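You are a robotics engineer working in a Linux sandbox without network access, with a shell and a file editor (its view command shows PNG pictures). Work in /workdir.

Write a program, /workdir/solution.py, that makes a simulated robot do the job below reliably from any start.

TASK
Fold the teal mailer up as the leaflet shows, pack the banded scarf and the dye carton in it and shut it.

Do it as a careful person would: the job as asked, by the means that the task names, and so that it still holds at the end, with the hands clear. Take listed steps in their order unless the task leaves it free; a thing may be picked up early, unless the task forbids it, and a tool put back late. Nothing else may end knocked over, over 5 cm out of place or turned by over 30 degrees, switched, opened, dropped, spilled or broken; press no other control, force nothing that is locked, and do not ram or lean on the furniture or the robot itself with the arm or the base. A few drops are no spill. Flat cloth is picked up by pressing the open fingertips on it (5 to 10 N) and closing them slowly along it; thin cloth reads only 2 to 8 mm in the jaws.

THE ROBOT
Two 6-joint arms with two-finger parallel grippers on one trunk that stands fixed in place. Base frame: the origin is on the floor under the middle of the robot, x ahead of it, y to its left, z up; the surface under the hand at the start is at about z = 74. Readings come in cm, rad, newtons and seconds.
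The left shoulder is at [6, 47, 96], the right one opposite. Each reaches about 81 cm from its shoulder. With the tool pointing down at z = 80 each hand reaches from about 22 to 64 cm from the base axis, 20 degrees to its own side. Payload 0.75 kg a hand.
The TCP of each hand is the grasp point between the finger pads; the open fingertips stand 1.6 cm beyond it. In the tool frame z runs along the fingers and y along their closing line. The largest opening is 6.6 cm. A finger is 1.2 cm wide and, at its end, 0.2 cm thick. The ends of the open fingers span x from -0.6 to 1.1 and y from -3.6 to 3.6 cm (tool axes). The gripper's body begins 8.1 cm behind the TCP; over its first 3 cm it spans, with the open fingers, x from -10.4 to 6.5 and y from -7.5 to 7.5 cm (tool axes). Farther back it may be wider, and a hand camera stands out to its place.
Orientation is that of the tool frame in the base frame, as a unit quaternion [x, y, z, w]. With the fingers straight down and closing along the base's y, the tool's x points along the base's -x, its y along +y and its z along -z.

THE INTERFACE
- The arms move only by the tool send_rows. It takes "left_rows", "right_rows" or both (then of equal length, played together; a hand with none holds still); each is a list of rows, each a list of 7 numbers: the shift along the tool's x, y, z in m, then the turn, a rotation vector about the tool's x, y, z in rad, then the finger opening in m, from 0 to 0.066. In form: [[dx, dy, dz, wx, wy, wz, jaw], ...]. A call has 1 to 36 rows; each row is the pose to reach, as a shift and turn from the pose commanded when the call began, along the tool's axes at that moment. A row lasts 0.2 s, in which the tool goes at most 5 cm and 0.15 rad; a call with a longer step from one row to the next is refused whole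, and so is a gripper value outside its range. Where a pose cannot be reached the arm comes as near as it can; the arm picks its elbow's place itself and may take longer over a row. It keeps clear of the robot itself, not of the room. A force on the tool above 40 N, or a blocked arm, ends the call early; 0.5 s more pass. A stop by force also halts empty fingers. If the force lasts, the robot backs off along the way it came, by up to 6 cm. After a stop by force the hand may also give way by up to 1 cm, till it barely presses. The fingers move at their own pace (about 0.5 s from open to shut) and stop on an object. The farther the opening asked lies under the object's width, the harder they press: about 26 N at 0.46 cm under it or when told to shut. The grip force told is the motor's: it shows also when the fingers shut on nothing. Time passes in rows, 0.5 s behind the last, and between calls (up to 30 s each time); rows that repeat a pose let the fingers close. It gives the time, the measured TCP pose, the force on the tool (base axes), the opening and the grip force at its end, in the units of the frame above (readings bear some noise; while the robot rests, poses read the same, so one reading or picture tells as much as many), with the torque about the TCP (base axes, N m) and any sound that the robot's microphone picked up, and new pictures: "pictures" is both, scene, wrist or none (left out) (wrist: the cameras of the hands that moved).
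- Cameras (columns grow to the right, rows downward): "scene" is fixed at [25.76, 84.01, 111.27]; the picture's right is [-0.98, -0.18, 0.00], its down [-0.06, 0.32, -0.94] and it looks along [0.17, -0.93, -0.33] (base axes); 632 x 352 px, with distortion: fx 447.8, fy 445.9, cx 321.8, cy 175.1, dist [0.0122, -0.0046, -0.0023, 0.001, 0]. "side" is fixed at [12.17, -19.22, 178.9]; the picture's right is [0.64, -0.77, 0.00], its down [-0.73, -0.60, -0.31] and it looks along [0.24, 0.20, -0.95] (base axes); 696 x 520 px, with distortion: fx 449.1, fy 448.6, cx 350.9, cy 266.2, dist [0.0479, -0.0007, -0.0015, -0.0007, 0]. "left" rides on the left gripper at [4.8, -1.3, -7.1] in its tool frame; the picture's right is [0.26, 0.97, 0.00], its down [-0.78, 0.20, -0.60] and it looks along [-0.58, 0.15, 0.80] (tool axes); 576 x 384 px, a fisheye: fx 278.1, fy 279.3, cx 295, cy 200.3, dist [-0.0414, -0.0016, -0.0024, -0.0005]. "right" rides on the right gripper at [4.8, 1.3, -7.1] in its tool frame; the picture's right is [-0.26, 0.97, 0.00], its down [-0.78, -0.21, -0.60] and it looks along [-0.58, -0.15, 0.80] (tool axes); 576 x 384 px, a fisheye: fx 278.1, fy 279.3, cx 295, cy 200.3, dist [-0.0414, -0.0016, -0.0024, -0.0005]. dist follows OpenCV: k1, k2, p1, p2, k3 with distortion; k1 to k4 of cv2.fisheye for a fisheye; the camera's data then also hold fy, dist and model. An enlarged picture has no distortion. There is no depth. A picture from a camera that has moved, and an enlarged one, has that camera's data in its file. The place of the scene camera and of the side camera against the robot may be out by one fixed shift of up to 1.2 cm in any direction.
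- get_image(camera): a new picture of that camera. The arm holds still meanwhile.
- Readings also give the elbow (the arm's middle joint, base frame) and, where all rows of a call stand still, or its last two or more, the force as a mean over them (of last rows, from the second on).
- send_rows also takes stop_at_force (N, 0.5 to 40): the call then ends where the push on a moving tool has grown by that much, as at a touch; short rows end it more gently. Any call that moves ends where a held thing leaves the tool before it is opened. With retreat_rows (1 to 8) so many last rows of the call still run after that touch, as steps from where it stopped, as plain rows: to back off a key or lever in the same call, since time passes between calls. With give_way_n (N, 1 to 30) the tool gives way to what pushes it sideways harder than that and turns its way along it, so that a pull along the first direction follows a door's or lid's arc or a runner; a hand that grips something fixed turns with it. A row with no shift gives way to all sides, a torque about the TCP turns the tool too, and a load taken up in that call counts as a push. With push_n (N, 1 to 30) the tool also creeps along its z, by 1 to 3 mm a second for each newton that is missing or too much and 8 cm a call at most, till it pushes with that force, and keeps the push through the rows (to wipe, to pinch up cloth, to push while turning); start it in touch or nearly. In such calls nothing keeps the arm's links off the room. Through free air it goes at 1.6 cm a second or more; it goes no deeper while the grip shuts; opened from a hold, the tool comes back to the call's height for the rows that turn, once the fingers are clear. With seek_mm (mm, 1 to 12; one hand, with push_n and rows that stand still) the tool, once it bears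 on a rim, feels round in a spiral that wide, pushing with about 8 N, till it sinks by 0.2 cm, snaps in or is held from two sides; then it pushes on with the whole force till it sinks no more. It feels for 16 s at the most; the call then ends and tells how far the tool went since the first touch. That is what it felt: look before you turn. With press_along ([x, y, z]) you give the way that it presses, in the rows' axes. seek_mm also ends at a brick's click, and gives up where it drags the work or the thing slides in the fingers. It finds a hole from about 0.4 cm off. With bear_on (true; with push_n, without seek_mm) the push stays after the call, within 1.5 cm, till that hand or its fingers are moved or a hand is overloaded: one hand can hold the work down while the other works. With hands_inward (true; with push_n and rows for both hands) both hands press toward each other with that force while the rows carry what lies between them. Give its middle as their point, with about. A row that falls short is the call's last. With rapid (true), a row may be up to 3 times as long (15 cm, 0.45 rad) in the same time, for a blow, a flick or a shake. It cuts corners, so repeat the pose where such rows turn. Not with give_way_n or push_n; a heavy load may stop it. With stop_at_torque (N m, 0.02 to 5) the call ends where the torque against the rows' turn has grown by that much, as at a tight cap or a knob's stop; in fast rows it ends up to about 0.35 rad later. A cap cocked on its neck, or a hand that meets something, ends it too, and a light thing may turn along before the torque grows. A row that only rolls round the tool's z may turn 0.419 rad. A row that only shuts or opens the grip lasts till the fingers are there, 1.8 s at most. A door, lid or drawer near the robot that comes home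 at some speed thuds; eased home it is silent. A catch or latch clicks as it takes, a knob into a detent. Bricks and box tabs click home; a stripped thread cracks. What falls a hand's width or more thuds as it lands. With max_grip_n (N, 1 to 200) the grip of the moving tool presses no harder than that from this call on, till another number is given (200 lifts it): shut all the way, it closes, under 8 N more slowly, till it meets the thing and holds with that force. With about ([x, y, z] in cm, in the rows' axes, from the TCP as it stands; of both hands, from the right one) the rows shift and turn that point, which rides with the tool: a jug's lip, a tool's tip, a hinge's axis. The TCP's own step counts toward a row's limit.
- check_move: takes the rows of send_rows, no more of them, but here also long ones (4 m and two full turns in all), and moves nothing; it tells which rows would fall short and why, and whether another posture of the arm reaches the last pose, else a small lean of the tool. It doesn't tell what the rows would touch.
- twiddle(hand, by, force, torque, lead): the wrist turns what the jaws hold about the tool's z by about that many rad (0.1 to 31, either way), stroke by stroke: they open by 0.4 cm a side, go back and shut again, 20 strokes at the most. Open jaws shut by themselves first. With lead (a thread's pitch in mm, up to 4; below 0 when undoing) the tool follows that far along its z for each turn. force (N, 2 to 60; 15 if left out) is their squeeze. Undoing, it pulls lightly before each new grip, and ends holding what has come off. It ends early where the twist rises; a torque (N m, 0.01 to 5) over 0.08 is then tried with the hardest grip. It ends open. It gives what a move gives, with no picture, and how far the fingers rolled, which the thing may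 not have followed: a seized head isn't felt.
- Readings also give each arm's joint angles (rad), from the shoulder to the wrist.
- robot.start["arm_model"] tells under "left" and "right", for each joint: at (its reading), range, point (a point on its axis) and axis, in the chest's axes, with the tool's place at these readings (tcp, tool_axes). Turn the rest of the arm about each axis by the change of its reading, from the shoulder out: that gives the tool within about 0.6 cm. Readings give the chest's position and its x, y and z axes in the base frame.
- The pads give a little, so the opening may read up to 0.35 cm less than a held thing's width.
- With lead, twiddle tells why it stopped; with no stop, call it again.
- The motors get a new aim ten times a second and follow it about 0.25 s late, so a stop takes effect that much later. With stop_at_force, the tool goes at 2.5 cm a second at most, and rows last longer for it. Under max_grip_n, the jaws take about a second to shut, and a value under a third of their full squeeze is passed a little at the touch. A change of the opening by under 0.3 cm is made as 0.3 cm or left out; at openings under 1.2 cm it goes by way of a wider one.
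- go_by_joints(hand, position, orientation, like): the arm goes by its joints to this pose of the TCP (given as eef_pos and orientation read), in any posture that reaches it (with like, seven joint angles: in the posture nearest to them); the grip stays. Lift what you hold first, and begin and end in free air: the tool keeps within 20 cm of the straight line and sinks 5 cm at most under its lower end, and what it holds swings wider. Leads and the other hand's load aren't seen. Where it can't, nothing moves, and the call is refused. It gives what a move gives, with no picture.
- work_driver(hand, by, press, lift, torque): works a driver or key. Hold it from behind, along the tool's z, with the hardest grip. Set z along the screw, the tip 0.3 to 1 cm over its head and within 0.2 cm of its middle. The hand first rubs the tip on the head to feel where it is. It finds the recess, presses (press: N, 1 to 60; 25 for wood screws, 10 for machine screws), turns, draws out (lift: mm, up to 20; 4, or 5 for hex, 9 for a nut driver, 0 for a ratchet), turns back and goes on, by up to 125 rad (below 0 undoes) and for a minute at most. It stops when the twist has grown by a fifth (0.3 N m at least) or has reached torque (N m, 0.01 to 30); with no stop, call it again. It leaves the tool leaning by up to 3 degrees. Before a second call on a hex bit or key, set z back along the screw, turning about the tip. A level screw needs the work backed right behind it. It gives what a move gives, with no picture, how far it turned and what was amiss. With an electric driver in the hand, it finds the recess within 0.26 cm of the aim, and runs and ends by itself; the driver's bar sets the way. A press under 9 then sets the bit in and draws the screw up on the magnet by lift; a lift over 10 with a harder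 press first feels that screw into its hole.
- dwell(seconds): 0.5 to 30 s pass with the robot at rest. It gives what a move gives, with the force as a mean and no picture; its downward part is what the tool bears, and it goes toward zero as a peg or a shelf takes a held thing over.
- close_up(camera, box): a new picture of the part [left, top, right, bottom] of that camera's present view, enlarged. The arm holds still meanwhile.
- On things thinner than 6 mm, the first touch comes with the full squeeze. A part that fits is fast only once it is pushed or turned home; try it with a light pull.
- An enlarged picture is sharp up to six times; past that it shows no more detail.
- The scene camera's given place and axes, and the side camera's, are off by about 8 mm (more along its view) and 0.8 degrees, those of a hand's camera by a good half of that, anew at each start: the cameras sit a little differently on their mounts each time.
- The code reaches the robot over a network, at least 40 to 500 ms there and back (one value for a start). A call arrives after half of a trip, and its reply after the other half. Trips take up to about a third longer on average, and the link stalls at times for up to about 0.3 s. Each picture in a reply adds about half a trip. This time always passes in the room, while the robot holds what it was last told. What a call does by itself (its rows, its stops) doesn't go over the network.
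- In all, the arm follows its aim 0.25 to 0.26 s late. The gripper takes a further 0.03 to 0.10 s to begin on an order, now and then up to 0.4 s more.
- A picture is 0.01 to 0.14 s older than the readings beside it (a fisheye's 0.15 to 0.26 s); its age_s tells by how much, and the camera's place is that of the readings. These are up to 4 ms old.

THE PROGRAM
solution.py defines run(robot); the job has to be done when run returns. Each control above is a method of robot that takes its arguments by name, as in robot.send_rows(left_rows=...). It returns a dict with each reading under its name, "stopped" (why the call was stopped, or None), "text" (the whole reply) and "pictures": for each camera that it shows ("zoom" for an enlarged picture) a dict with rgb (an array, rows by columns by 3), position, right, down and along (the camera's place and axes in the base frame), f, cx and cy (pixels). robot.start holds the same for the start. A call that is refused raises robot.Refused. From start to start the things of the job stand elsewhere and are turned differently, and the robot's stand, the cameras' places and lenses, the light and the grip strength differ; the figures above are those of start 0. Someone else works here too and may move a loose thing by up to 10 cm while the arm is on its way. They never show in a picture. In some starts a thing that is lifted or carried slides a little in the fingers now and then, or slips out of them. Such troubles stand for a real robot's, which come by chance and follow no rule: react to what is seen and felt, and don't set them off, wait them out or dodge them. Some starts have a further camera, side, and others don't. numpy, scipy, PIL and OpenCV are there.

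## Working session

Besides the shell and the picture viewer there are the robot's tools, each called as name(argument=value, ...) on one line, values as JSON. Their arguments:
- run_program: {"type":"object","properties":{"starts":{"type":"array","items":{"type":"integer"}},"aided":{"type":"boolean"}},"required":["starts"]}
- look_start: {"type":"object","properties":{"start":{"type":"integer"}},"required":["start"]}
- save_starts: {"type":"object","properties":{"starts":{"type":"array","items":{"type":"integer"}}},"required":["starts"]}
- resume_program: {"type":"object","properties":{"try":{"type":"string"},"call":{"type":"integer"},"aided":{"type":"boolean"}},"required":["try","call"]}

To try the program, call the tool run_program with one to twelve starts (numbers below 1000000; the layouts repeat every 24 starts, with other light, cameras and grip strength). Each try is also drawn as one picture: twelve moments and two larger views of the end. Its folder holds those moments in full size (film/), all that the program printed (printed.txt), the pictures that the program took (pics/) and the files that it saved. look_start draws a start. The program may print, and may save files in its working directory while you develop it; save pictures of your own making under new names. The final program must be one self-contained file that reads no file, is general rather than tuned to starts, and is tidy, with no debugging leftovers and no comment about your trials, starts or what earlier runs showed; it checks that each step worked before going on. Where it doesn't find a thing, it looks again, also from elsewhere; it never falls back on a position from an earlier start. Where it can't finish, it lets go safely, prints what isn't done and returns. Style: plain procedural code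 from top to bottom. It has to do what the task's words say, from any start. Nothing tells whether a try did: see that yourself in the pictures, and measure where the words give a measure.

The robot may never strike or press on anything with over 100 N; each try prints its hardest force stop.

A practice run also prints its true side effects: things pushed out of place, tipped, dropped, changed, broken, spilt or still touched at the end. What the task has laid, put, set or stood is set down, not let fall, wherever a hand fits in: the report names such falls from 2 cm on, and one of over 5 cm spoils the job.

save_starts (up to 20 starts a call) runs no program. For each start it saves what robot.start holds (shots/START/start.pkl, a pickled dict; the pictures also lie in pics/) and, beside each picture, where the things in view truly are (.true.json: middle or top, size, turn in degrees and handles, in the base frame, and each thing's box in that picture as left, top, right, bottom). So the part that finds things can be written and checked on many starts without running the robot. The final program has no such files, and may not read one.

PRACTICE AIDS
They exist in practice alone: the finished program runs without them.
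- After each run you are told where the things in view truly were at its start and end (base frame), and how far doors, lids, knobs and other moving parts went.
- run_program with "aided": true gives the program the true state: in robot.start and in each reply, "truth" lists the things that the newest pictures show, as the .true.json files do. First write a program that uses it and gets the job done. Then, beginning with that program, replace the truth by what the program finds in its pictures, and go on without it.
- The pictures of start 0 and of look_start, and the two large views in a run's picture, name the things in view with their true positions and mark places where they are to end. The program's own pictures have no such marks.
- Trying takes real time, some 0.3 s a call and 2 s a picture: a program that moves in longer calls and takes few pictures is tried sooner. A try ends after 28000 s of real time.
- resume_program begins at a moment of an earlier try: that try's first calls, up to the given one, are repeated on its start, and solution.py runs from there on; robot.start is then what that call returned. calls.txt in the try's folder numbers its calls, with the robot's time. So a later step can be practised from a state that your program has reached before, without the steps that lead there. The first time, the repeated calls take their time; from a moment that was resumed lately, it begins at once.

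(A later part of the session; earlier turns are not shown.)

run_program(starts=[48,49,50,51,52,53,54,55,56,57,58,59])

```text
start 48: the program ran to its end; ended at 1333 s after 466 calls; force stops 0; side effects: none; picture: runs/079_start48/film.png
truly, at the start (base frame, cm): teal mailer middle [26.8, 10.2, 74.1], turned -98.0 degrees; banded scarf middle [43.2, -38.2, 75.8], turned 147.0 degrees; teal mailer inside top [27.2, 10.2, 74.3], turned -98.0 degrees; dye carton middle [49.1, -30.1, 75.8], turned 138.0 degrees; goods board middle [46.1, -34.2, 74.4], turned 143.0 degrees; teal mailer back wall middle [35.5, 9.0, 74.1], turned to -0.0 degrees (shut 90.0, open 0.0); teal mailer lid middle [44.0, 7.7, 74.1], turned to -0.0 degrees (shut 90.0, open 0.0); teal mailer right back ear middle [33.7, -2.4, 74.1], turned to 0.0 degrees (shut 90.0, open 0.0); teal mailer left back ear middle [37.0, 20.3, 74.1], turned to 0.0 degrees (shut 90.0, open 0.0); teal mailer right lid wing middle [42.5, -2.7, 74.1], turned to 0.0 degrees (shut 90.0, open 0.0); teal mailer right outer wall middle [24.9, -2.1, 74.1], turned to -0.0 degrees (shut 90.0, open 0.0); teal mailer left lid wing middle [45.6, 18.1, 74.1], turned to 0.0 degrees (shut 90.0, open 0.0); teal mailer left outer wall middle [28.6, 22.6, 74.1], turned to -0.0 degrees (shut 90.0, open 0.0); teal mailer right wall top middle [24.4, -5.6, 74.1], turned to 0.0 degrees (shut 90.0, open 0.0); teal mailer tuck flap middle [52.2, 6.5, 74.1], turned to -0.0 degrees (shut 90.0, open 0.0); teal mailer front wall middle [18.1, 11.5, 74.1], turned to 0.0 degrees (shut 90.0, open 0.0)
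truly, at the end (base frame, cm): teal mailer middle [37.1, 5.6, 74.1], turned -90.0 degrees; banded scarf middle [36.4, 5.3, 75.2], turned 90.0 degrees; teal mailer inside top [37.5, 5.6, 74.3], turned -90.0 degrees; dye carton middle [36.3, 5.4, 77.1], turned 89.0 degrees; teal mailer right wall top middle [37.1, -3.4, 80.4], turned to 93.5 degrees (shut 90.0, open 0.0); teal mailer left wall top middle [37.0, 14.6, 80.4], turned to 93.3 degrees (shut 90.0, open 0.0); teal mailer right outer wall middle [37.1, -3.8, 77.3], turned to 89.6 degrees (shut 90.0, open 0.0); teal mailer right lid wing middle [37.2, -2.7, 77.9], turned to 89.0 degrees (shut 90.0, open 0.0); teal mailer left outer wall middle [37.0, 14.9, 77.3], turned to 89.6 degrees (shut 90.0, open 0.0); teal mailer left lid wing middle [37.1, 13.8, 77.9], turned to 89.0 degrees (shut 90.0, open 0.0); teal mailer right inner wall middle [37.1, -3.1, 77.3], turned to 85.8 degrees (shut 90.0, open 0.0); teal mailer left front ear middle [33.8, 14.6, 77.2], turned to 89.5 degrees (shut 90.0, open 0.0); teal mailer left inner wall middle [37.0, 14.2, 77.3], turned to 86.0 degrees (shut 90.0, open 0.0); teal mailer right back ear middle [40.2, -3.4, 77.1], turned to 89.7 degrees (shut 90.0, open 0.0); teal mailer left back ear middle [40.1, 14.6, 77.1], turned to 89.5 degrees (shut 90.0, open 0.0); teal mailer lid middle [37.1, 5.6, 80.2], turned to 91.5 degrees (shut 90.0, open 0.0)
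truly, parts that move: teal mailer back wall turns from 90 (shut) to 0 (open) degrees: -0 at the start, -0 to 97.7 on the way, 90.9 at the end; teal mailer lid turns from 90 (shut) to 0 (open) degrees: -0 at the start, -8.3 to 91.5 on the way, 91.5 at the end; teal mailer right back ear turns from 90 (shut) to 0 (open) degrees: 0 at the start, -24.3 to 168.1 on the way, 89.7 at the end; teal mailer left back ear turns from 90 (shut) to 0 (open) degrees: 0 at the start, -24.3 to 165.9 on the way, 89.5 at the end; teal mailer right lid wing turns from 90 (shut) to 0 (open) degrees: 0 at the start, 0 to 148.5 on the way, 89 at the end; teal mailer right outer wall turns from 90 (shut) to 0 (open) degrees: -0 at the start, -0 to 90.9 on the way, 89.6 at the end; teal mailer left lid wing turns from 90 (shut) to 0 (open) degrees: 0 at the start, -1.4 to 148.9 on the way, 89 at the end; teal mailer left outer wall turns from 90 (shut) to 0 (open) degrees: -0 at the start, -0 to 90.4 on the way, 89.6 at the end
DONE 1333.3

start 49: the program ran to its end; ended at 1591 s after 502 calls; force stops 0; side effects: none; picture: runs/079_start49/film.png
truly, at the start (base frame, cm): teal mailer middle [31.9, 18.0, 74.1], turned -95.0 degrees; banded scarf middle [44.2, -24.2, 75.8], turned 74.0 degrees; teal mailer inside top [32.3, 18.0, 74.3], turned -95.0 degrees; dye carton middle [53.6, -27.6, 75.8], turned 65.0 degrees; teal mailer back wall middle [40.7, 17.3, 74.1], turned to -0.0 degrees (shut 90.0, open 0.0); teal mailer left back ear middle [41.4, 28.8, 74.1], turned to 0.0 degrees (shut 90.0, open 0.0); teal mailer left outer wall middle [32.9, 30.5, 74.1], turned to -0.0 degrees (shut 90.0, open 0.0); teal mailer lid middle [49.3, 16.6, 74.1], turned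 to -0.0 degrees (shut 90.0, open 0.0); teal mailer front wall middle [23.1, 18.7, 74.1], turned to 0.0 degrees (shut 90.0, open 0.0); teal mailer left wall top middle [33.2, 34.0, 74.1], turned to 0.0 degrees (shut 90.0, open 0.0); teal mailer right back ear middle [39.6, 5.9, 74.1], turned to 0.0 degrees (shut 90.0, open 0.0); teal mailer left lid wing middle [50.2, 27.1, 74.1], turned to 0.0 degrees (shut 90.0, open 0.0); teal mailer right outer wall middle [30.9, 5.6, 74.1], turned to -0.0 degrees (shut 90.0, open 0.0); teal mailer left front ear middle [24.2, 30.2, 74.1], turned to -0.0 degrees (shut 90.0, open 0.0); teal mailer left inner wall middle [33.4, 37.4, 74.1], turned to 0.0 degrees (shut 90.0, open 0.0); teal mailer right lid wing middle [48.5, 6.1, 74.1], turned to 0.0 degrees (shut 90.0, open 0.0)
truly, at the end (base frame, cm): teal mailer middle [35.3, 6.0, 74.1], turned -81.0 degrees; banded scarf middle [35.2, 5.8, 75.2], turned 99.0 degrees; teal mailer inside top [35.7, 6.0, 74.3], turned -81.0 degrees; dye carton middle [34.9, 5.4, 77.1], turned 100.0 degrees; teal mailer left wall top middle [33.9, 14.9, 80.4], turned to 94.1 degrees (shut 90.0, open 0.0); teal mailer right wall top middle [36.8, -2.9, 80.4], turned to 93.4 degrees (shut 90.0, open 0.0); teal mailer left lid wing middle [34.1, 14.1, 77.9], turned to 89.0 degrees (shut 90.0, open 0.0); teal mailer left outer wall middle [33.8, 15.2, 77.3], turned to 89.6 degrees (shut 90.0, open 0.0); teal mailer left inner wall middle [33.9, 14.5, 77.3], turned to 85.2 degrees (shut 90.0, open 0.0); teal mailer right outer wall middle [36.8, -3.3, 77.3], turned to 89.6 degrees (shut 90.0, open 0.0); teal mailer left back ear middle [36.9, 15.4, 77.1], turned to 89.5 degrees (shut 90.0, open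 0.0); teal mailer right lid wing middle [36.8, -2.1, 77.9], turned to 89.2 degrees (shut 90.0, open 0.0); teal mailer right front ear middle [33.6, -3.4, 77.2], turned to 89.6 degrees (shut 90.0, open 0.0); teal mailer right inner wall middle [36.7, -2.6, 77.3], turned to 85.9 degrees (shut 90.0, open 0.0); teal mailer left front ear middle [30.7, 14.3, 77.2], turned to 89.5 degrees (shut 90.0, open 0.0); teal mailer right back ear middle [39.8, -2.4, 77.1], turned to 90.0 degrees (shut 90.0, open 0.0)
truly, parts that move: teal mailer back wall turns from 90 (shut) to 0 (open) degrees: -0 at the start, -0 to 139.6 on the way, 90.9 at the end; teal mailer left back ear turns from 90 (shut) to 0 (open) degrees: 0 at the start, -49 to 167.5 on the way, 89.5 at the end; teal mailer left outer wall turns from 90 (shut) to 0 (open) degrees: -0 at the start, -0 to 90.4 on the way, 89.6 at the end; teal mailer lid turns from 90 (shut) to 0 (open) degrees: -0 at the start, -10.3 to 91.5 on the way, 91.5 at the end; teal mailer front wall turns from 90 (shut) to 0 (open) degrees: 0 at the start, 0 to 145.5 on the way, 89.4 at the end; teal mailer left wall top turns from 90 (shut) to 0 (open) degrees: 0 at the start, -0.8 to 99.3 on the way, 94.1 at the end; teal mailer right back ear turns from 90 (shut) to 0 (open) degrees: 0 at the start, -49 to 170.4 on the way, 90 at the end; teal mailer left lid wing turns from 90 (shut) to 0 (open) degrees: 0 at the start, -1.4 to 148.1 on the way, 89 at the end
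DONE 1590.4

start 50: the program ran to its end; ended at 1409 s after 479 calls; force stops 0; side effects: none; picture: runs/079_start50/film.png
truly, at the start (base frame, cm): teal mailer middle [32.7, 5.8, 74.1], turned -85.0 degrees; banded scarf middle [54.0, -32.6, 75.8], turned -104.0 degrees; teal mailer inside top [33.1, 5.9, 74.3], turned -85.0 degrees; dye carton middle [44.6, -29.4, 75.8], turned -113.0 degrees; teal mailer back wall middle [41.5, 6.6, 74.1], turned to -0.0 degrees (shut 90.0, open 0.0); teal mailer right outer wall middle [33.8, -6.6, 74.1], turned to -0.0 degrees (shut 90.0, open 0.0); teal mailer front wall middle [24.0, 5.1, 74.1], turned to 0.0 degrees (shut 90.0, open 0.0); teal mailer right back ear middle [42.4, -4.8, 74.1], turned to 0.0 degrees (shut 90.0, open 0.0); teal mailer left outer wall middle [31.6, 18.3, 74.1], turned to -0.0 degrees (shut 90.0, open 0.0); teal mailer right wall top middle [34.1, -10.1, 74.1], turned to 0.0 degrees (shut 90.0, open 0.0); teal mailer left back ear middle [40.3, 18.1, 74.1], turned to 0.0 degrees (shut 90.0, open 0.0); teal mailer right front ear middle [25.1, -6.4, 74.1], turned to -0.0 degrees (shut 90.0, open 0.0); teal mailer lid middle [50.1, 7.4, 74.1], turned to -0.0 degrees (shut 90.0, open 0.0); teal mailer left front ear middle [23.0, 16.5, 74.1], turned to -0.0 degrees (shut 90.0, open 0.0); teal mailer right lid wing middle [51.0, -3.1, 74.1], turned to 0.0 degrees (shut 90.0, open 0.0); teal mailer right inner wall middle [34.4, -13.5, 74.1], turned to 0.0 degrees (shut 90.0, open 0.0)
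truly, at the end (base frame, cm): teal mailer middle [36.3, 5.9, 74.1], turned -87.0 degrees; banded scarf middle [35.9, 6.0, 75.2], turned 92.0 degrees; dye carton middle [35.9, 5.7, 77.1], turned 93.0 degrees; teal mailer left wall top middle [35.9, 14.9, 80.4], turned to 93.8 degrees (shut 90.0, open 0.0); teal mailer right wall top middle [36.8, -3.1, 80.4], turned to 93.5 degrees (shut 90.0, open 0.0); teal mailer left outer wall middle [35.9, 15.2, 77.3], turned to 89.6 degrees (shut 90.0, open 0.0); teal mailer left lid wing middle [36.0, 14.1, 77.9], turned to 89.0 degrees (shut 90.0, open 0.0); teal mailer right outer wall middle [36.8, -3.5, 77.3], turned to 89.6 degrees (shut 90.0, open 0.0); teal mailer right lid wing middle [36.9, -2.3, 77.9], turned to 89.9 degrees (shut 90.0, open 0.0); teal mailer left inner wall middle [35.9, 14.5, 77.3], turned to 85.5 degrees (shut 90.0, open 0.0); teal mailer left front ear middle [32.7, 14.7, 77.2], turned to 89.8 degrees (shut 90.0, open 0.0); teal mailer right inner wall middle [36.8, -2.7, 77.3], turned to 85.9 degrees (shut 90.0, open 0.0); teal mailer right front ear middle [33.6, -3.3, 77.2], turned to 90.0 degrees (shut 90.0, open 0.0); teal mailer left back ear middle [39.0, 15.0, 77.1], turned to 89.7 degrees (shut 90.0, open 0.0); teal mailer right back ear middle [39.9, -2.9, 77.1], turned to 90.1 degrees (shut 90.0, open 0.0); teal mailer lid middle [36.4, 5.9, 80.2], turned to 91.3 degrees (shut 90.0, open 0.0)
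truly, parts that move: teal mailer back wall turns from 90 (shut) to 0 (open) degrees: -0 at the start, -0 to 99.3 on the way, 91.1 at the end; teal mailer right outer wall turns from 90 (shut) to 0 (open) degrees: -0 at the start, -0.1 to 90.8 on the way, 89.6 at the end; teal mailer front wall turns from 90 (shut) to 0 (open) degrees: 0 at the start, 0 to 144.6 on the way, 89.3 at the end; teal mailer right back ear turns from 90 (shut) to 0 (open) degrees: 0 at the start, -47.8 to 167.8 on the way, 90.1 at the end; teal mailer left outer wall turns from 90 (shut) to 0 (open) degrees: -0 at the start, -0.1 to 90.4 on the way, 89.6 at the end; teal mailer right wall top turns from 90 (shut) to 0 (open) degrees: 0 at the start, -0.9 to 99 on the way, 93.5 at the end; teal mailer left back ear turns from 90 (shut) to 0 (open) degrees: 0 at the start, -47.8 to 164.6 on the way, 89.7 at the end; teal mailer right front ear turns from 90 (shut) to 0 (open) degrees: -0 at the start, -18.2 to 164.9 on the way, 90 at the end
DONE 1408.7

start 51: the program ran to its end; ended at 1488 s after 497 calls; force stops 0; side effects: none; picture: runs/079_start51/film.png
truly, at the start (base frame, cm): teal mailer middle [36.9, 15.1, 74.1], turned -122.0 degrees; banded scarf middle [54.1, -26.7, 75.8], turned 180.0 degrees; teal mailer inside top [37.2, 14.8, 74.3], turned -122.0 degrees; dye carton middle [54.9, -16.8, 75.8], turned 171.0 degrees; goods board middle [54.5, -21.7, 74.4], turned 176.0 degrees; teal mailer right lid wing middle [46.2, -3.1, 74.1], turned to 0.0 degrees (shut 90.0, open 0.0); teal mailer right back ear middle [38.2, 0.7, 74.1], turned to 0.0 degrees (shut 90.0, open 0.0); teal mailer front wall middle [29.5, 19.7, 74.1], turned to 0.0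 degrees (shut 90.0, open 0.0); teal mailer right inner wall middle [26.6, -1.4, 74.1], turned to 0.0 degrees (shut 90.0, open 0.0); teal mailer right outer wall middle [30.3, 4.4, 74.1], turned to -0.0 degrees (shut 90.0, open 0.0); teal mailer right front ear middle [23.5, 9.9, 74.1], turned to -0.0 degrees (shut 90.0, open 0.0); teal mailer right wall top middle [28.4, 1.5, 74.1], turned to 0.0 degrees (shut 90.0, open 0.0); teal mailer back wall middle [44.4, 10.4, 74.1], turned to -0.0 degrees (shut 90.0, open 0.0); teal mailer left front ear middle [35.6, 29.4, 74.1], turned to -0.0 degrees (shut 90.0, open 0.0); teal mailer left outer wall middle [43.5, 25.7, 74.1], turned to -0.0 degrees (shut 90.0, open 0.0); teal mailer left back ear middle [50.3, 20.2, 74.1], turned to 0.0 degrees (shut 90.0, open 0.0)
truly, at the end (base frame, cm): teal mailer middle [35.5, 6.1, 74.1], turned -88.0 degrees; banded scarf middle [35.0, 6.3, 75.2], turned -88.0 degrees; dye carton middle [34.9, 5.7, 77.1], turned -88.0 degrees; teal mailer left wall top middle [35.2, 15.2, 80.4], turned to 93.2 degrees (shut 90.0, open 0.0); teal mailer right wall top middle [35.9, -2.9, 80.4], turned to 93.6 degrees (shut 90.0, open 0.0); teal mailer left outer wall middle [35.1, 15.5, 77.3], turned to 89.6 degrees (shut 90.0, open 0.0); teal mailer left lid wing middle [35.3, 14.4, 77.9], turned to 89.0 degrees (shut 90.0, open 0.0); teal mailer right outer wall middle [35.9, -3.2, 77.3], turned to 89.6 degrees (shut 90.0, open 0.0); teal mailer right lid wing middle [36.0, -2.1, 77.9], turned to 89.3 degrees (shut 90.0, open 0.0); teal mailer left inner wall middle [35.2, 14.8, 77.3], turned to 86.2 degrees (shut 90.0, open 0.0); teal mailer left front ear middle [32.0, 15.0, 77.2], turned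 to 89.9 degrees (shut 90.0, open 0.0); teal mailer right inner wall middle [35.9, -2.5, 77.3], turned to 85.8 degrees (shut 90.0, open 0.0); teal mailer right front ear middle [32.7, -3.0, 77.2], turned to 89.9 degrees (shut 90.0, open 0.0); teal mailer left back ear middle [38.2, 15.2, 77.1], turned to 89.9 degrees (shut 90.0, open 0.0); teal mailer right back ear middle [39.0, -2.7, 77.1], turned to 89.9 degrees (shut 90.0, open 0.0); teal mailer lid middle [35.6, 6.1, 80.2], turned to 91.5 degrees (shut 90.0, open 0.0)
truly, parts that move: teal mailer right lid wing turns from 90 (shut) to 0 (open) degrees: 0 at the start, 0 to 149.4 on the way, 89.3 at the end; teal mailer right back ear turns from 90 (shut) to 0 (open) degrees: 0 at the start, -26.5 to 168.7 on the way, 89.9 at the end; teal mailer front wall turns from 90 (shut) to 0 (open) degrees: 0 at the start, 0 to 144.9 on the way, 89.4 at the end; teal mailer right inner wall turns from 90 (shut) to 0 (open) degrees: 0 at the start, 0 to 107.5 on the way, 85.8 at the end; teal mailer right outer wall turns from 90 (shut) to 0 (open) degrees: -0 at the start, -0.1 to 90.8 on the way, 89.6 at the end; teal mailer right front ear turns from 90 (shut) to 0 (open) degrees: -0 at the start, -18.9 to 167.3 on the way, 89.9 at the end; teal mailer right wall top turns from 90 (shut) to 0 (open) degrees: 0 at the start, -0.9 to 94.7 on the way, 93.6 at the end; teal mailer back wall turns from 90 (shut) to 0 (open) degrees: -0 at the start, -0 to 98.8 on the way, 90.9 at the end
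DONE 1488.1

start 52: the program ran to its end; ended at 1803 s after 588 calls; force stops 1, the hardest at 40 N; side effects: none; picture: runs/079_start52/film.png
truly, at the start (base frame, cm): teal mailer middle [43.4, 15.0, 74.1], turned -44.0 degrees; banded scarf middle [41.1, -19.9, 75.8], turned -131.0 degrees; teal mailer inside top [43.7, 15.3, 74.3], turned -44.0 degrees; dye carton middle [34.1, -12.9, 75.8], turned -140.0 degrees; goods board middle [37.6, -16.4, 74.4], turned -135.0 degrees; teal mailer left front ear middle [29.2, 16.8, 74.1], turned to -0.0 degrees (shut 90.0, open 0.0); teal mailer front wall middle [37.3, 8.7, 74.1], turned to 0.0 degrees (shut 90.0, open 0.0); teal mailer right front ear middle [45.6, 0.8, 74.1], turned to -0.0 degrees (shut 90.0, open 0.0); teal mailer left outer wall middle [34.5, 23.7, 74.1], turned to -0.0 degrees (shut 90.0, open 0.0); teal mailer left wall top middle [32.0, 26.2, 74.1], turned to 0.0 degrees (shut 90.0, open 0.0); teal mailer left inner wall middle [29.6, 28.6, 74.1], turned to 0.0 degrees (shut 90.0, open 0.0); teal mailer left back ear middle [41.3, 29.2, 74.1], turned to 0.0 degrees (shut 90.0, open 0.0); teal mailer back wall middle [49.6, 21.3, 74.1], turned to -0.0 degrees (shut 90.0, open 0.0); teal mailer right outer wall middle [52.4, 6.2, 74.1], turned to -0.0 degrees (shut 90.0, open 0.0); teal mailer right wall top middle [54.9, 3.8, 74.1], turned to 0.0 degrees (shut 90.0, open 0.0); teal mailer right inner wall middle [57.3, 1.4, 74.1], turned to 0.0 degrees (shut 90.0, open 0.0)
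truly, at the end (base frame, cm): teal mailer middle [36.7, 7.0, 74.1], turned -84.0 degrees; banded scarf middle [36.1, 7.2, 75.2], turned 97.0 degrees; teal mailer inside top [37.1, 7.0, 74.3], turned -84.0 degrees; dye carton middle [36.4, 6.1, 77.1], turned -85.0 degrees; teal mailer left wall top middle [35.7, 15.9, 80.4], turned to 93.3 degrees (shut 90.0, open 0.0); teal mailer right wall top middle [37.6, -2.0, 80.4], turned to 93.6 degrees (shut 90.0, open 0.0); teal mailer left outer wall middle [35.7, 16.3, 77.3], turned to 89.6 degrees (shut 90.0, open 0.0); teal mailer left lid wing middle [35.9, 15.1, 77.9], turned to 89.9 degrees (shut 90.0, open 0.0); teal mailer left inner wall middle [35.8, 15.6, 77.3], turned to 86.0 degrees (shut 90.0, open 0.0); teal mailer left front ear middle [32.6, 15.6, 77.2], turned to 89.7 degrees (shut 90.0, open 0.0); teal mailer left back ear middle [38.8, 16.2, 77.1], turned to 89.8 degrees (shut 90.0, open 0.0); teal mailer right outer wall middle [37.6, -2.3, 77.3], turned to 89.6 degrees (shut 90.0, open 0.0); teal mailer right lid wing middle [37.6, -1.2, 77.9], turned to 89.4 degrees (shut 90.0, open 0.0); teal mailer right front ear middle [34.4, -2.3, 77.2], turned to 89.9 degrees (shut 90.0, open 0.0); teal mailer right inner wall middle [37.5, -1.6, 77.3], turned to 85.7 degrees (shut 90.0, open 0.0); teal mailer right back ear middle [40.7, -1.7, 77.1], turned to 89.9 degrees (shut 90.0, open 0.0)
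truly, parts that move: teal mailer left front ear turns from 90 (shut) to 0 (open) degrees: -0 at the start, -21 to 168.2 on the way, 89.7 at the end; teal mailer front wall turns from 90 (shut) to 0 (open) degrees: 0 at the start, 0 to 145.5 on the way, 89.3 at the end; teal mailer right front ear turns from 90 (shut) to 0 (open) degrees: -0 at the start, -20.7 to 171.2 on the way, 89.9 at the end; teal mailer left outer wall turns from 90 (shut) to 0 (open) degrees: -0 at the start, -0.3 to 90.5 on the way, 89.6 at the end; teal mailer left wall top turns from 90 (shut) to 0 (open) degrees: 0 at the start, -0.7 to 98.3 on the way, 93.3 at the end; teal mailer left inner wall turns from 90 (shut) to 0 (open) degrees: 0 at the start, 0 to 110.5 on the way, 86 at the end; teal mailer left back ear turns from 90 (shut) to 0 (open) degrees: 0 at the start, -55.8 to 170.8 on the way, 89.8 at the end; teal mailer back wall turns from 90 (shut) to 0 (open) degrees: -0 at the start, -0.1 to 139.1 on the way, 90.6 at the end
DONE 1802.4

start 53: the program ran to its end; ended at 1444 s after 482 calls; force stops 0; side effects: none; picture: runs/079_start53/film.png
truly, at the start (base frame, cm): teal mailer middle [32.6, 16.4, 74.1], turned -97.0 degrees; banded scarf middle [33.3, -20.6, 75.8], turned 21.0 degrees; teal mailer inside top [33.0, 16.4, 74.3], turned -97.0 degrees; dye carton middle [36.3, -30.1, 75.8], turned 12.0 degrees; teal mailer right inner wall middle [30.2, -2.8, 74.1], turned to 0.0 degrees (shut 90.0, open 0.0); goods board middle [34.8, -25.4, 74.4], turned 17.0 degrees; teal mailer right wall top middle [30.6, 0.6, 74.1], turned to 0.0 degrees (shut 90.0, open 0.0); teal mailer back wall middle [41.4, 15.3, 74.1], turned to -0.0 degrees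 (shut 90.0, open 0.0); teal mailer front wall middle [23.9, 17.5, 74.1], turned to 0.0 degrees (shut 90.0, open 0.0); teal mailer right outer wall middle [31.0, 4.0, 74.1], turned to -0.0 degrees (shut 90.0, open 0.0); teal mailer right back ear middle [39.8, 3.9, 74.1], turned to 0.0 degrees (shut 90.0, open 0.0); teal mailer right front ear middle [22.6, 6.1, 74.1], turned to -0.0 degrees (shut 90.0, open 0.0); teal mailer left outer wall middle [34.2, 28.8, 74.1], turned to -0.0 degrees (shut 90.0, open 0.0); teal mailer left back ear middle [42.6, 26.8, 74.1], turned to 0.0 degrees (shut 90.0, open 0.0); teal mailer left front ear middle [25.4, 28.9, 74.1], turned to -0.0 degrees (shut 90.0, open 0.0); teal mailer lid middle [49.9, 14.3, 74.1], turned to -0.0 degrees (shut 90.0, open 0.0)
truly, at the end (base frame, cm): teal mailer middle [34.6, 6.2, 74.1], turned -82.0 degrees; banded scarf middle [34.3, 6.1, 75.2], turned -83.0 degrees; teal mailer inside top [35.0, 6.3, 74.3], turned -82.0 degrees; dye carton middle [34.0, 5.3, 77.1], turned -83.0 degrees; teal mailer left wall top middle [33.3, 15.2, 80.4], turned to 93.5 degrees (shut 90.0, open 0.0); teal mailer right wall top middle [35.9, -2.7, 80.4], turned to 92.5 degrees (shut 90.0, open 0.0); teal mailer left lid wing middle [33.6, 14.4, 77.9], turned to 89.0 degrees (shut 90.0, open 0.0); teal mailer left outer wall middle [33.3, 15.5, 77.3], turned to 89.6 degrees (shut 90.0, open 0.0); teal mailer left back ear middle [36.4, 15.6, 77.1], turned to 89.5 degrees (shut 90.0, open 0.0); teal mailer left inner wall middle [33.4, 14.8, 77.3], turned to 85.8 degrees (shut 90.0, open 0.0); teal mailer right outer wall middle [36.0, -3.0, 77.3], turned to 89.6 degrees (shut 90.0, open 0.0); teal mailer left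 front ear middle [30.2, 14.7, 77.2], turned to 89.5 degrees (shut 90.0, open 0.0); teal mailer right lid wing middle [35.9, -1.9, 77.9], turned to 89.6 degrees (shut 90.0, open 0.0); teal mailer right front ear middle [32.8, -3.1, 77.2], turned to 89.7 degrees (shut 90.0, open 0.0); teal mailer right inner wall middle [35.9, -2.3, 77.3], turned to 86.9 degrees (shut 90.0, open 0.0); teal mailer right back ear middle [39.0, -2.2, 77.1], turned to 90.0 degrees (shut 90.0, open 0.0)
truly, parts that move: teal mailer right inner wall turns from 90 (shut) to 0 (open) degrees: 0 at the start, 0 to 108.6 on the way, 86.9 at the end; teal mailer right wall top turns from 90 (shut) to 0 (open) degrees: 0 at the start, -0.9 to 98.8 on the way, 92.5 at the end; teal mailer back wall turns from 90 (shut) to 0 (open) degrees: -0 at the start, -0 to 99.2 on the way, 90.6 at the end; teal mailer front wall turns from 90 (shut) to 0 (open) degrees: 0 at the start, 0 to 145.8 on the way, 89.4 at the end; teal mailer right outer wall turns from 90 (shut) to 0 (open) degrees: -0 at the start, -0.1 to 90.8 on the way, 89.6 at the end; teal mailer right back ear turns from 90 (shut) to 0 (open) degrees: 0 at the start, -54.9 to 170.8 on the way, 90 at the end; teal mailer right front ear turns from 90 (shut) to 0 (open) degrees: -0 at the start, -21.3 to 165 on the way, 89.7 at the end; teal mailer left outer wall turns from 90 (shut) to 0 (open) degrees: -0 at the start, -0.1 to 90.6 on the way, 89.6 at the end
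DONE 1443.3

start 54: the program ran to its end; ended at 1563 s after 492 calls; force stops 0; side effects: none; picture: runs/079_start54/film.png
truly, at the start (base frame, cm): teal mailer middle [36.1, 17.7, 74.1], turned -104.0 degrees; banded scarf middle [35.8, -23.2, 75.8], turned 53.0 degrees; teal mailer inside top [36.5, 17.6, 74.3], turned -104.0 degrees; dye carton middle [43.4, -29.8, 75.8], turned 44.0 degrees; teal mailer right outer wall middle [33.2, 5.6, 74.1], turned to -0.0 degrees (shut 90.0, open 0.0); teal mailer front wall middle [27.6, 19.8, 74.1], turned to 0.0 degrees (shut 90.0, open 0.0); teal mailer right front ear middle [25.0, 8.6, 74.1], turned to -0.0 degrees (shut 90.0, open 0.0); teal mailer right wall top middle [32.4, 2.2, 74.1], turned to 0.0 degrees (shut 90.0, open 0.0); teal mailer back wall middle [44.7, 15.6, 74.1], turned to -0.0 degrees (shut 90.0, open 0.0); teal mailer right back ear middle [41.8, 4.5, 74.1], turned to 0.0 degrees (shut 90.0, open 0.0); goods board middle [39.6, -26.5, 74.4], turned 49.0 degrees; teal mailer right inner wall middle [31.6, -1.2, 74.1], turned to 0.0 degrees (shut 90.0, open 0.0); teal mailer left outer wall middle [39.0, 29.9, 74.1], turned to -0.0 degrees (shut 90.0, open 0.0); teal mailer left front ear middle [30.4, 30.9, 74.1], turned to -0.0 degrees (shut 90.0, open 0.0); teal mailer right lid wing middle [50.6, 3.4, 74.1], turned to 0.0 degrees (shut 90.0, open 0.0); teal mailer left back ear middle [47.2, 26.9, 74.1], turned to 0.0 degrees (shut 90.0, open 0.0)
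truly, at the end (base frame, cm): teal mailer middle [36.4, 5.8, 74.1], turned -88.0 degrees; banded scarf middle [35.8, 5.9, 75.2], turned 93.0 degrees; dye carton middle [35.7, 5.4, 77.1], turned -89.0 degrees; teal mailer left wall top middle [36.0, 14.8, 80.4], turned to 93.6 degrees (shut 90.0, open 0.0); teal mailer right wall top middle [36.7, -3.2, 80.4], turned to 93.0 degrees (shut 90.0, open 0.0); teal mailer right outer wall middle [36.7, -3.5, 77.3], turned to 89.6 degrees (shut 90.0, open 0.0); teal mailer left outer wall middle [36.0, 15.2, 77.3], turned to 89.6 degrees (shut 90.0, open 0.0); teal mailer left lid wing middle [36.2, 14.1, 77.9], turned to 89.0 degrees (shut 90.0, open 0.0); teal mailer right lid wing middle [36.8, -2.4, 77.9], turned to 89.9 degrees (shut 90.0, open 0.0); teal mailer right inner wall middle [36.7, -2.8, 77.3], turned to 86.3 degrees (shut 90.0, open 0.0); teal mailer left inner wall middle [36.0, 14.5, 77.3], turned to 85.7 degrees (shut 90.0, open 0.0); teal mailer left front ear middle [32.9, 14.7, 77.2], turned to 89.5 degrees (shut 90.0, open 0.0); teal mailer right back ear middle [39.8, -3.1, 77.1], turned to 89.5 degrees (shut 90.0, open 0.0); teal mailer left back ear middle [39.1, 14.9, 77.1], turned to 89.5 degrees (shut 90.0, open 0.0); teal mailer lid middle [36.4, 5.8, 80.2], turned to 91.5 degrees (shut 90.0, open 0.0); goods board middle [39.6, -26.5, 74.4], turned 49.0 degrees
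truly, parts that move: teal mailer right outer wall turns from 90 (shut) to 0 (open) degrees: -0 at the start, -0 to 90.8 on the way, 89.6 at the end; teal mailer front wall turns from 90 (shut) to 0 (open) degrees: 0 at the start, 0 to 145.2 on the way, 89.4 at the end; teal mailer right front ear turns from 90 (shut) to 0 (open) degrees: -0 at the start, -19.8 to 168.1 on the way, 89.5 at the end; teal mailer right wall top turns from 90 (shut) to 0 (open) degrees: 0 at the start, -1.5 to 99.2 on the way, 93 at the end; teal mailer back wall turns from 90 (shut) to 0 (open) degrees: -0 at the start, -0 to 144.7 on the way, 90.4 at the end; teal mailer right back ear turns from 90 (shut) to 0 (open) degrees: 0 at the start, -56.8 to 165.4 on the way, 89.5 at the end; teal mailer right inner wall turns from 90 (shut) to 0 (open) degrees: 0 at the start, 0 to 110.2 on the way, 86.3 at the end; teal mailer left outer wall turns from 90 (shut) to 0 (open) degrees: -0 at the start, -0.2 to 90.6 on the way, 89.6 at the end
DONE 1562.3

start 55: the program ran to its end; ended at 1421 s after 499 calls; force stops 0; side effects: none; picture: runs/079_start55/film.png
truly, at the start (base frame, cm): teal mailer middle [35.8, 9.8, 74.1], turned -86.0 degrees; banded scarf middle [40.0, -25.9, 75.8], turned 88.0 degrees; teal mailer inside top [36.2, 9.9, 74.3], turned -86.0 degrees; dye carton middle [49.9, -26.9, 75.8], turned 79.0 degrees; teal mailer front wall middle [27.1, 9.2, 74.1], turned to 0.0 degrees (shut 90.0, open 0.0); teal mailer left outer wall middle [34.9, 22.3, 74.1], turned to -0.0 degrees (shut 90.0, open 0.0); teal mailer left front ear middle [26.3, 20.6, 74.1], turned to -0.0 degrees (shut 90.0, open 0.0); teal mailer back wall middle [44.6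, 10.5, 74.1], turned to -0.0 degrees (shut 90.0, open 0.0); teal mailer left wall top middle [34.6, 25.8, 74.1], turned to 0.0 degrees (shut 90.0, open 0.0); teal mailer left back ear middle [43.6, 21.9, 74.1], turned to 0.0 degrees (shut 90.0, open 0.0); teal mailer right outer wall middle [36.7, -2.6, 74.1], turned to -0.0 degrees (shut 90.0, open 0.0); teal mailer right front ear middle [28.0, -2.3, 74.1], turned to -0.0 degrees (shut 90.0, open 0.0); teal mailer left inner wall middle [34.4, 29.2, 74.1], turned to 0.0 degrees (shut 90.0, open 0.0); teal mailer right back ear middle [45.3, -1.0, 74.1], turned to 0.0 degrees (shut 90.0, open 0.0); teal mailer right wall top middle [37.0, -6.1, 74.1], turned to 0.0 degrees (shut 90.0, open 0.0); teal mailer lid middle [53.2, 11.1, 74.1], turned to -0.0 degrees (shut 90.0, open 0.0)
truly, at the end (base frame, cm): teal mailer middle [36.4, 5.9, 74.1], turned -90.0 degrees; banded scarf middle [35.9, 6.0, 75.2], turned -90.0 degrees; teal mailer inside top [36.8, 5.9, 74.3], turned -90.0 degrees; dye carton middle [35.6, 5.6, 77.1], turned -90.0 degrees; teal mailer left wall top middle [36.4, 14.9, 80.4], turned to 93.7 degrees (shut 90.0, open 0.0); teal mailer right wall top middle [36.4, -3.1, 80.4], turned to 93.1 degrees (shut 90.0, open 0.0); teal mailer left outer wall middle [36.4, 15.3, 77.3], turned to 89.6 degrees (shut 90.0, open 0.0); teal mailer left lid wing middle [36.5, 14.1, 77.9], turned to 89.5 degrees (shut 90.0, open 0.0); teal mailer right outer wall middle [36.4, -3.4, 77.3], turned to 89.6 degrees (shut 90.0, open 0.0); teal mailer right lid wing middle [36.5, -2.3, 77.9], turned to 89.6 degrees (shut 90.0, open 0.0); teal mailer left inner wall middle [36.4, 14.5, 77.3], turned to 85.7 degrees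 (shut 90.0, open 0.0); teal mailer left front ear middle [33.2, 14.9, 77.2], turned to 89.9 degrees (shut 90.0, open 0.0); teal mailer right inner wall middle [36.4, -2.7, 77.3], turned to 86.3 degrees (shut 90.0, open 0.0); teal mailer right front ear middle [33.3, -3.1, 77.2], turned to 90.0 degrees (shut 90.0, open 0.0); teal mailer left back ear middle [39.5, 14.9, 77.1], turned to 89.8 degrees (shut 90.0, open 0.0); teal mailer right back ear middle [39.5, -3.1, 77.1], turned to 90.0 degrees (shut 90.0, open 0.0)
truly, parts that move: teal mailer front wall turns from 90 (shut) to 0 (open) degrees: 0 at the start, 0 to 145.5 on the way, 89.4 at the end; teal mailer left outer wall turns from 90 (shut) to 0 (open) degrees: -0 at the start, -0 to 90.4 on the way, 89.6 at the end; teal mailer left front ear turns from 90 (shut) to 0 (open) degrees: -0 at the start, -21 to 169.2 on the way, 89.9 at the end; teal mailer back wall turns from 90 (shut) to 0 (open) degrees: -0 at the start, -0 to 143.7 on the way, 90.9 at the end; teal mailer left wall top turns from 90 (shut) to 0 (open) degrees: 0 at the start, -0.7 to 99.4 on the way, 93.7 at the end; teal mailer left back ear turns from 90 (shut) to 0 (open) degrees: 0 at the start, -50.8 to 167.6 on the way, 89.8 at the end; teal mailer right outer wall turns from 90 (shut) to 0 (open) degrees: -0 at the start, -1.4 to 90.4 on the way, 89.6 at the end; teal mailer right front ear turns from 90 (shut) to 0 (open) degrees: -0 at the start, -20.7 to 165.9 on the way, 90 at the end
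DONE 1421.2

start 56: the program ran to its end; ended at 1416 s after 458 calls; force stops 0; side effects: none; picture: runs/079_start56/film.png
truly, at the start (base frame, cm): teal mailer middle [34.2, 2.3, 74.1], turned -36.0 degrees; banded scarf middle [52.0, -34.2, 75.8], turned -87.0 degrees; teal mailer inside top [34.4, 2.6, 74.3], turned -36.0 degrees; dye carton middle [42.0, -34.0, 75.8], turned -96.0 degrees; teal mailer left outer wall middle [24.0, 9.6, 74.1], turned to -0.0 degrees (shut 90.0, open 0.0); teal mailer left front ear middle [19.8, 2.0, 74.1], turned to -0.0 degrees (shut 90.0, open 0.0); teal mailer front wall middle [29.1, -4.8, 74.1], turned to 0.0 degrees (shut 90.0, open 0.0); teal mailer left wall top middle [21.2, 11.6, 74.1], turned to 0.0 degrees (shut 90.0, open 0.0); teal mailer left back ear middle [29.9, 16.0, 74.1], turned to 0.0 degrees (shut 90.0, open 0.0); teal mailer back wall middle [39.3, 9.4, 74.1], turned to -0.0 degrees (shut 90.0, open 0.0); teal mailer left inner wall middle [18.4, 13.6, 74.1], turned to 0.0 degrees (shut 90.0, open 0.0); goods board middle [47.0, -34.1, 74.4], turned -91.0 degrees; teal mailer right outer wall middle [44.3, -5.0, 74.1], turned to -0.0 degrees (shut 90.0, open 0.0); teal mailer left lid wing middle [35.9, 22.6, 74.1], turned to 0.0 degrees (shut 90.0, open 0.0); teal mailer right front ear middle [38.4, -11.5, 74.1], turned to -0.0 degrees (shut 90.0, open 0.0); teal mailer lid middle [44.4, 16.4, 74.1], turned to -0.0 degrees (shut 90.0, open 0.0)
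truly, at the end (base frame, cm): teal mailer middle [37.2, 6.8, 74.1], turned -82.0 degrees; banded scarf middle [36.8, 6.6, 75.2], turned 98.0 degrees; teal mailer inside top [37.6, 6.8, 74.3], turned -82.0 degrees; dye carton middle [36.5, 6.6, 77.1], turned 95.0 degrees; teal mailer left wall top middle [36.0, 15.7, 80.4], turned to 93.4 degrees (shut 90.0, open 0.0); teal mailer right wall top middle [38.5, -2.1, 80.4], turned to 93.2 degrees (shut 90.0, open 0.0); teal mailer left outer wall middle [36.0, 16.1, 77.3], turned to 89.6 degrees (shut 90.0, open 0.0); teal mailer left lid wing middle [36.2, 15.0, 77.9], turned to 89.1 degrees (shut 90.0, open 0.0); teal mailer left inner wall middle [36.1, 15.3, 77.3], turned to 85.9 degrees (shut 90.0, open 0.0); teal mailer right outer wall middle [38.5, -2.5, 77.3], turned to 89.6 degrees (shut 90.0, open 0.0); teal mailer left back ear middle [39.1, 16.1, 77.1], turned to 89.5 degrees (shut 90.0, open 0.0); teal mailer left front ear middle [32.8, 15.3, 77.2], turned to 89.5 degrees (shut 90.0, open 0.0); teal mailer right lid wing middle [38.5, -1.3, 77.9], turned to 90.5 degrees (shut 90.0, open 0.0); teal mailer right front ear middle [35.3, -2.6, 77.2], turned to 89.9 degrees (shut 90.0, open 0.0); teal mailer right inner wall middle [38.4, -1.8, 77.3], turned to 86.2 degrees (shut 90.0, open 0.0); teal mailer right back ear middle [41.5, -1.7, 77.1], turned to 90.1 degrees (shut 90.0, open 0.0)
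truly, parts that move: teal mailer left outer wall turns from 90 (shut) to 0 (open) degrees: -0 at the start, -0 to 90.7 on the way, 89.6 at the end; teal mailer left front ear turns from 90 (shut) to 0 (open) degrees: -0 at the start, -13.5 to 165.7 on the way, 89.5 at the end; teal mailer front wall turns from 90 (shut) to 0 (open) degrees: 0 at the start, 0 to 142.3 on the way, 89.3 at the end; teal mailer left wall top turns from 90 (shut) to 0 (open) degrees: 0 at the start, -0.7 to 99 on the way, 93.4 at the end; teal mailer left back ear turns from 90 (shut) to 0 (open) degrees: 0 at the start, -29.8 to 165.1 on the way, 89.5 at the end; teal mailer back wall turns from 90 (shut) to 0 (open) degrees: -0 at the start, -0 to 93.7 on the way, 90.5 at the end; teal mailer left inner wall turns from 90 (shut) to 0 (open) degrees: 0 at the start, 0 to 110 on the way, 85.9 at the end; teal mailer right outer wall turns from 90 (shut) to 0 (open) degrees: -0 at the start, -0.1 to 90.6 on the way, 89.6 at the end
DONE 1415.2

start 57: the program ran to its end; ended at 1515 s after 537 calls; force stops 1, the hardest at 40 N; side effects: none; picture: runs/079_start57/film.png
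truly, at the start (base frame, cm): teal mailer middle [28.9, 26.4, 74.1], turned -90.0 degrees; banded scarf middle [42.2, -25.3, 75.8], turned -152.0 degrees; teal mailer inside top [29.3, 26.4, 74.3], turned -90.0 degrees; dye carton middle [38.1, -16.2, 75.8], turned -161.0 degrees; teal mailer right inner wall middle [28.8, 7.0, 74.1], turned to 0.0 degrees (shut 90.0, open 0.0); goods board middle [40.2, -20.8, 74.4], turned -156.0 degrees; teal mailer right wall top middle [28.8, 10.4, 74.1], turned to 0.0 degrees (shut 90.0, open 0.0); teal mailer back wall middle [37.7, 26.3, 74.1], turned to -0.0 degrees (shut 90.0, open 0.0); teal mailer right back ear middle [37.5, 14.8, 74.1], turned to 0.0 degrees (shut 90.0, open 0.0); teal mailer right outer wall middle [28.8, 13.9, 74.1], turned to -0.0 degrees (shut 90.0, open 0.0); teal mailer lid middle [46.4, 26.2, 74.1], turned to -0.0 degrees (shut 90.0, open 0.0); teal mailer right lid wing middle [46.3, 15.7, 74.1], turned to 0.0 degrees (shut 90.0, open 0.0); teal mailer left back ear middle [37.7, 37.8, 74.1], turned to 0.0 degrees (shut 90.0, open 0.0); teal mailer front wall middle [20.1, 26.4, 74.1], turned to 0.0 degrees (shut 90.0, open 0.0); teal mailer right front ear middle [20.2, 15.0, 74.1], turned to -0.0 degrees (shut 90.0, open 0.0); teal mailer left outer wall middle [29.0, 38.9, 74.1], turned to -0.0 degrees (shut 90.0, open 0.0)
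truly, at the end (base frame, cm): teal mailer middle [35.6, 6.4, 74.1], turned -84.0 degrees; banded scarf middle [35.1, 6.5, 75.2], turned 96.0 degrees; teal mailer inside top [36.0, 6.4, 74.3], turned -84.0 degrees; dye carton middle [34.9, 6.2, 77.1], turned 97.0 degrees; teal mailer right wall top middle [36.6, -2.6, 80.4], turned to 93.8 degrees (shut 90.0, open 0.0); teal mailer left wall top middle [34.6, 15.4, 80.4], turned to 93.7 degrees (shut 90.0, open 0.0); teal mailer right outer wall middle [36.6, -2.9, 77.3], turned to 89.6 degrees (shut 90.0, open 0.0); teal mailer left outer wall middle [34.5, 15.7, 77.3], turned to 89.6 degrees (shut 90.0, open 0.0); teal mailer right lid wing middle [36.6, -1.7, 77.9], turned to 90.8 degrees (shut 90.0, open 0.0); teal mailer left lid wing middle [34.8, 14.5, 77.9], turned to 90.3 degrees (shut 90.0, open 0.0); teal mailer right inner wall middle [36.5, -2.2, 77.3], turned to 85.6 degrees (shut 90.0, open 0.0); teal mailer right front ear middle [33.4, -2.9, 77.2], turned to 90.0 degrees (shut 90.0, open 0.0); teal mailer left inner wall middle [34.6, 15.0, 77.3], turned to 85.6 degrees (shut 90.0, open 0.0); teal mailer left front ear middle [31.4, 15.0, 77.2], turned to 89.5 degrees (shut 90.0, open 0.0); teal mailer right back ear middle [39.6, -2.2, 77.1], turned to 90.1 degrees (shut 90.0, open 0.0); teal mailer left back ear middle [37.6, 15.7, 77.1], turned to 89.5 degrees (shut 90.0, open 0.0)
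truly, parts that move: teal mailer right inner wall turns from 90 (shut) to 0 (open) degrees: 0 at the start, 0 to 110.3 on the way, 85.6 at the end; teal mailer right wall top turns from 90 (shut) to 0 (open) degrees: 0 at the start, -0.8 to 98.2 on the way, 93.8 at the end; teal mailer back wall turns from 90 (shut) to 0 (open) degrees: -0 at the start, -0 to 110.8 on the way, 91.1 at the end; teal mailer right back ear turns from 90 (shut) to 0 (open) degrees: 0 at the start, -61.7 to 169.3 on the way, 90.1 at the end; teal mailer right outer wall turns from 90 (shut) to 0 (open) degrees: -0 at the start, -0.1 to 91 on the way, 89.6 at the end; teal mailer lid turns from 90 (shut) to 0 (open) degrees: -0 at the start, -8.1 to 91.4 on the way, 91.3 at the end; teal mailer right lid wing turns from 90 (shut) to 0 (open) degrees: 0 at the start, -0.1 to 151.9 on the way, 90.8 at the end; teal mailer left back ear turns from 90 (shut) to 0 (open) degrees: 0 at the start, -61.8 to 172 on the way, 89.5 at the end
DONE 1514.8

start 58: the program ran to its end; ended at 1155 s after 428 calls; force stops 4, the hardest at 40 N; side effects: none; picture: runs/079_start58/film.png
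truly, at the start (base frame, cm): teal mailer middle [35.9, 11.1, 74.1], turned -84.0 degrees; banded scarf middle [57.0, -16.2, 75.8], turned -71.0 degrees; teal mailer inside top [36.3, 11.2, 74.3], turned -84.0 degrees; dye carton middle [47.4, -18.8, 75.8], turned -80.0 degrees; teal mailer left outer wall middle [34.5, 23.5, 74.1], turned to -0.0 degrees (shut 90.0, open 0.0); teal mailer left back ear middle [43.2, 23.5, 74.1], turned to 0.0 degrees (shut 90.0, open 0.0); teal mailer left wall top middle [34.1, 27.0, 74.1], turned to 0.0 degrees (shut 90.0, open 0.0); teal mailer back wall middle [44.6, 12.1, 74.1], turned to -0.0 degrees (shut 90.0, open 0.0); teal mailer left front ear middle [26.0, 21.6, 74.1], turned to -0.0 degrees (shut 90.0, open 0.0); teal mailer left inner wall middle [33.7, 30.4, 74.1], turned to 0.0 degrees (shut 90.0, open 0.0); teal mailer front wall middle [27.2, 10.2, 74.1], turned to 0.0 degrees (shut 90.0, open 0.0); teal mailer left lid wing middle [52.1, 23.5, 74.1], turned to 0.0 degrees (shut 90.0, open 0.0); teal mailer lid middle [53.2, 13.0, 74.1], turned to -0.0 degrees (shut 90.0, open 0.0); teal mailer right outer wall middle [37.2, -1.3, 74.1], turned to -0.0 degrees (shut 90.0, open 0.0); teal mailer right back ear middle [45.7, 0.6, 74.1], turned to 0.0 degrees (shut 90.0, open 0.0); teal mailer right front ear middle [28.5, -1.3, 74.1], turned to -0.0 degrees (shut 90.0, open 0.0)
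truly, at the end (base frame, cm): teal mailer middle [37.1, 6.4, 74.2], turned -81.0 degrees; banded scarf middle [57.0, -16.2, 75.8], turned -71.0 degrees; teal mailer inside top [37.5, 6.5, 74.3], turned -81.0 degrees; dye carton middle [47.4, -18.8, 75.8], turned -80.0 degrees; teal mailer right lid wing middle [44.7, -3.0, 86.0], turned to 0.0 degrees (shut 90.0, open 0.0); teal mailer left lid wing middle [41.2, 17.8, 86.0], turned to -0.3 degrees (shut 90.0, open 0.0); teal mailer right wall top middle [38.6, -2.5, 80.4], turned to 93.5 degrees (shut 90.0, open 0.0); teal mailer right outer wall middle [38.7, -2.8, 77.3], turned to 89.6 degrees (shut 90.0, open 0.0); teal mailer right inner wall middle [38.6, -2.1, 77.3], turned to 85.8 degrees (shut 90.0, open 0.0); teal mailer right front ear middle [35.5, -3.0, 77.2], turned to 89.6 degrees (shut 90.0, open 0.0); teal mailer left front ear middle [32.6, 14.5, 77.2], turned to 96.7 degrees (shut 90.0, open 0.0); teal mailer left inner wall middle [34.0, 25.5, 74.8], turned to 13.0 degrees (shut 90.0, open 0.0); teal mailer right back ear middle [41.8, -1.9, 77.2], turned to 89.5 degrees (shut 90.0, open 0.0); teal mailer tuck flap middle [43.1, 7.4, 94.2], turned to -0.0 degrees (shut 90.0, open 0.0); teal mailer left back ear middle [38.9, 15.4, 77.2], turned to 100.5 degrees (shut 90.0, open 0.0); teal mailer left wall top middle [34.5, 22.2, 74.2], turned to -0.6 degrees (shut 90.0, open 0.0)
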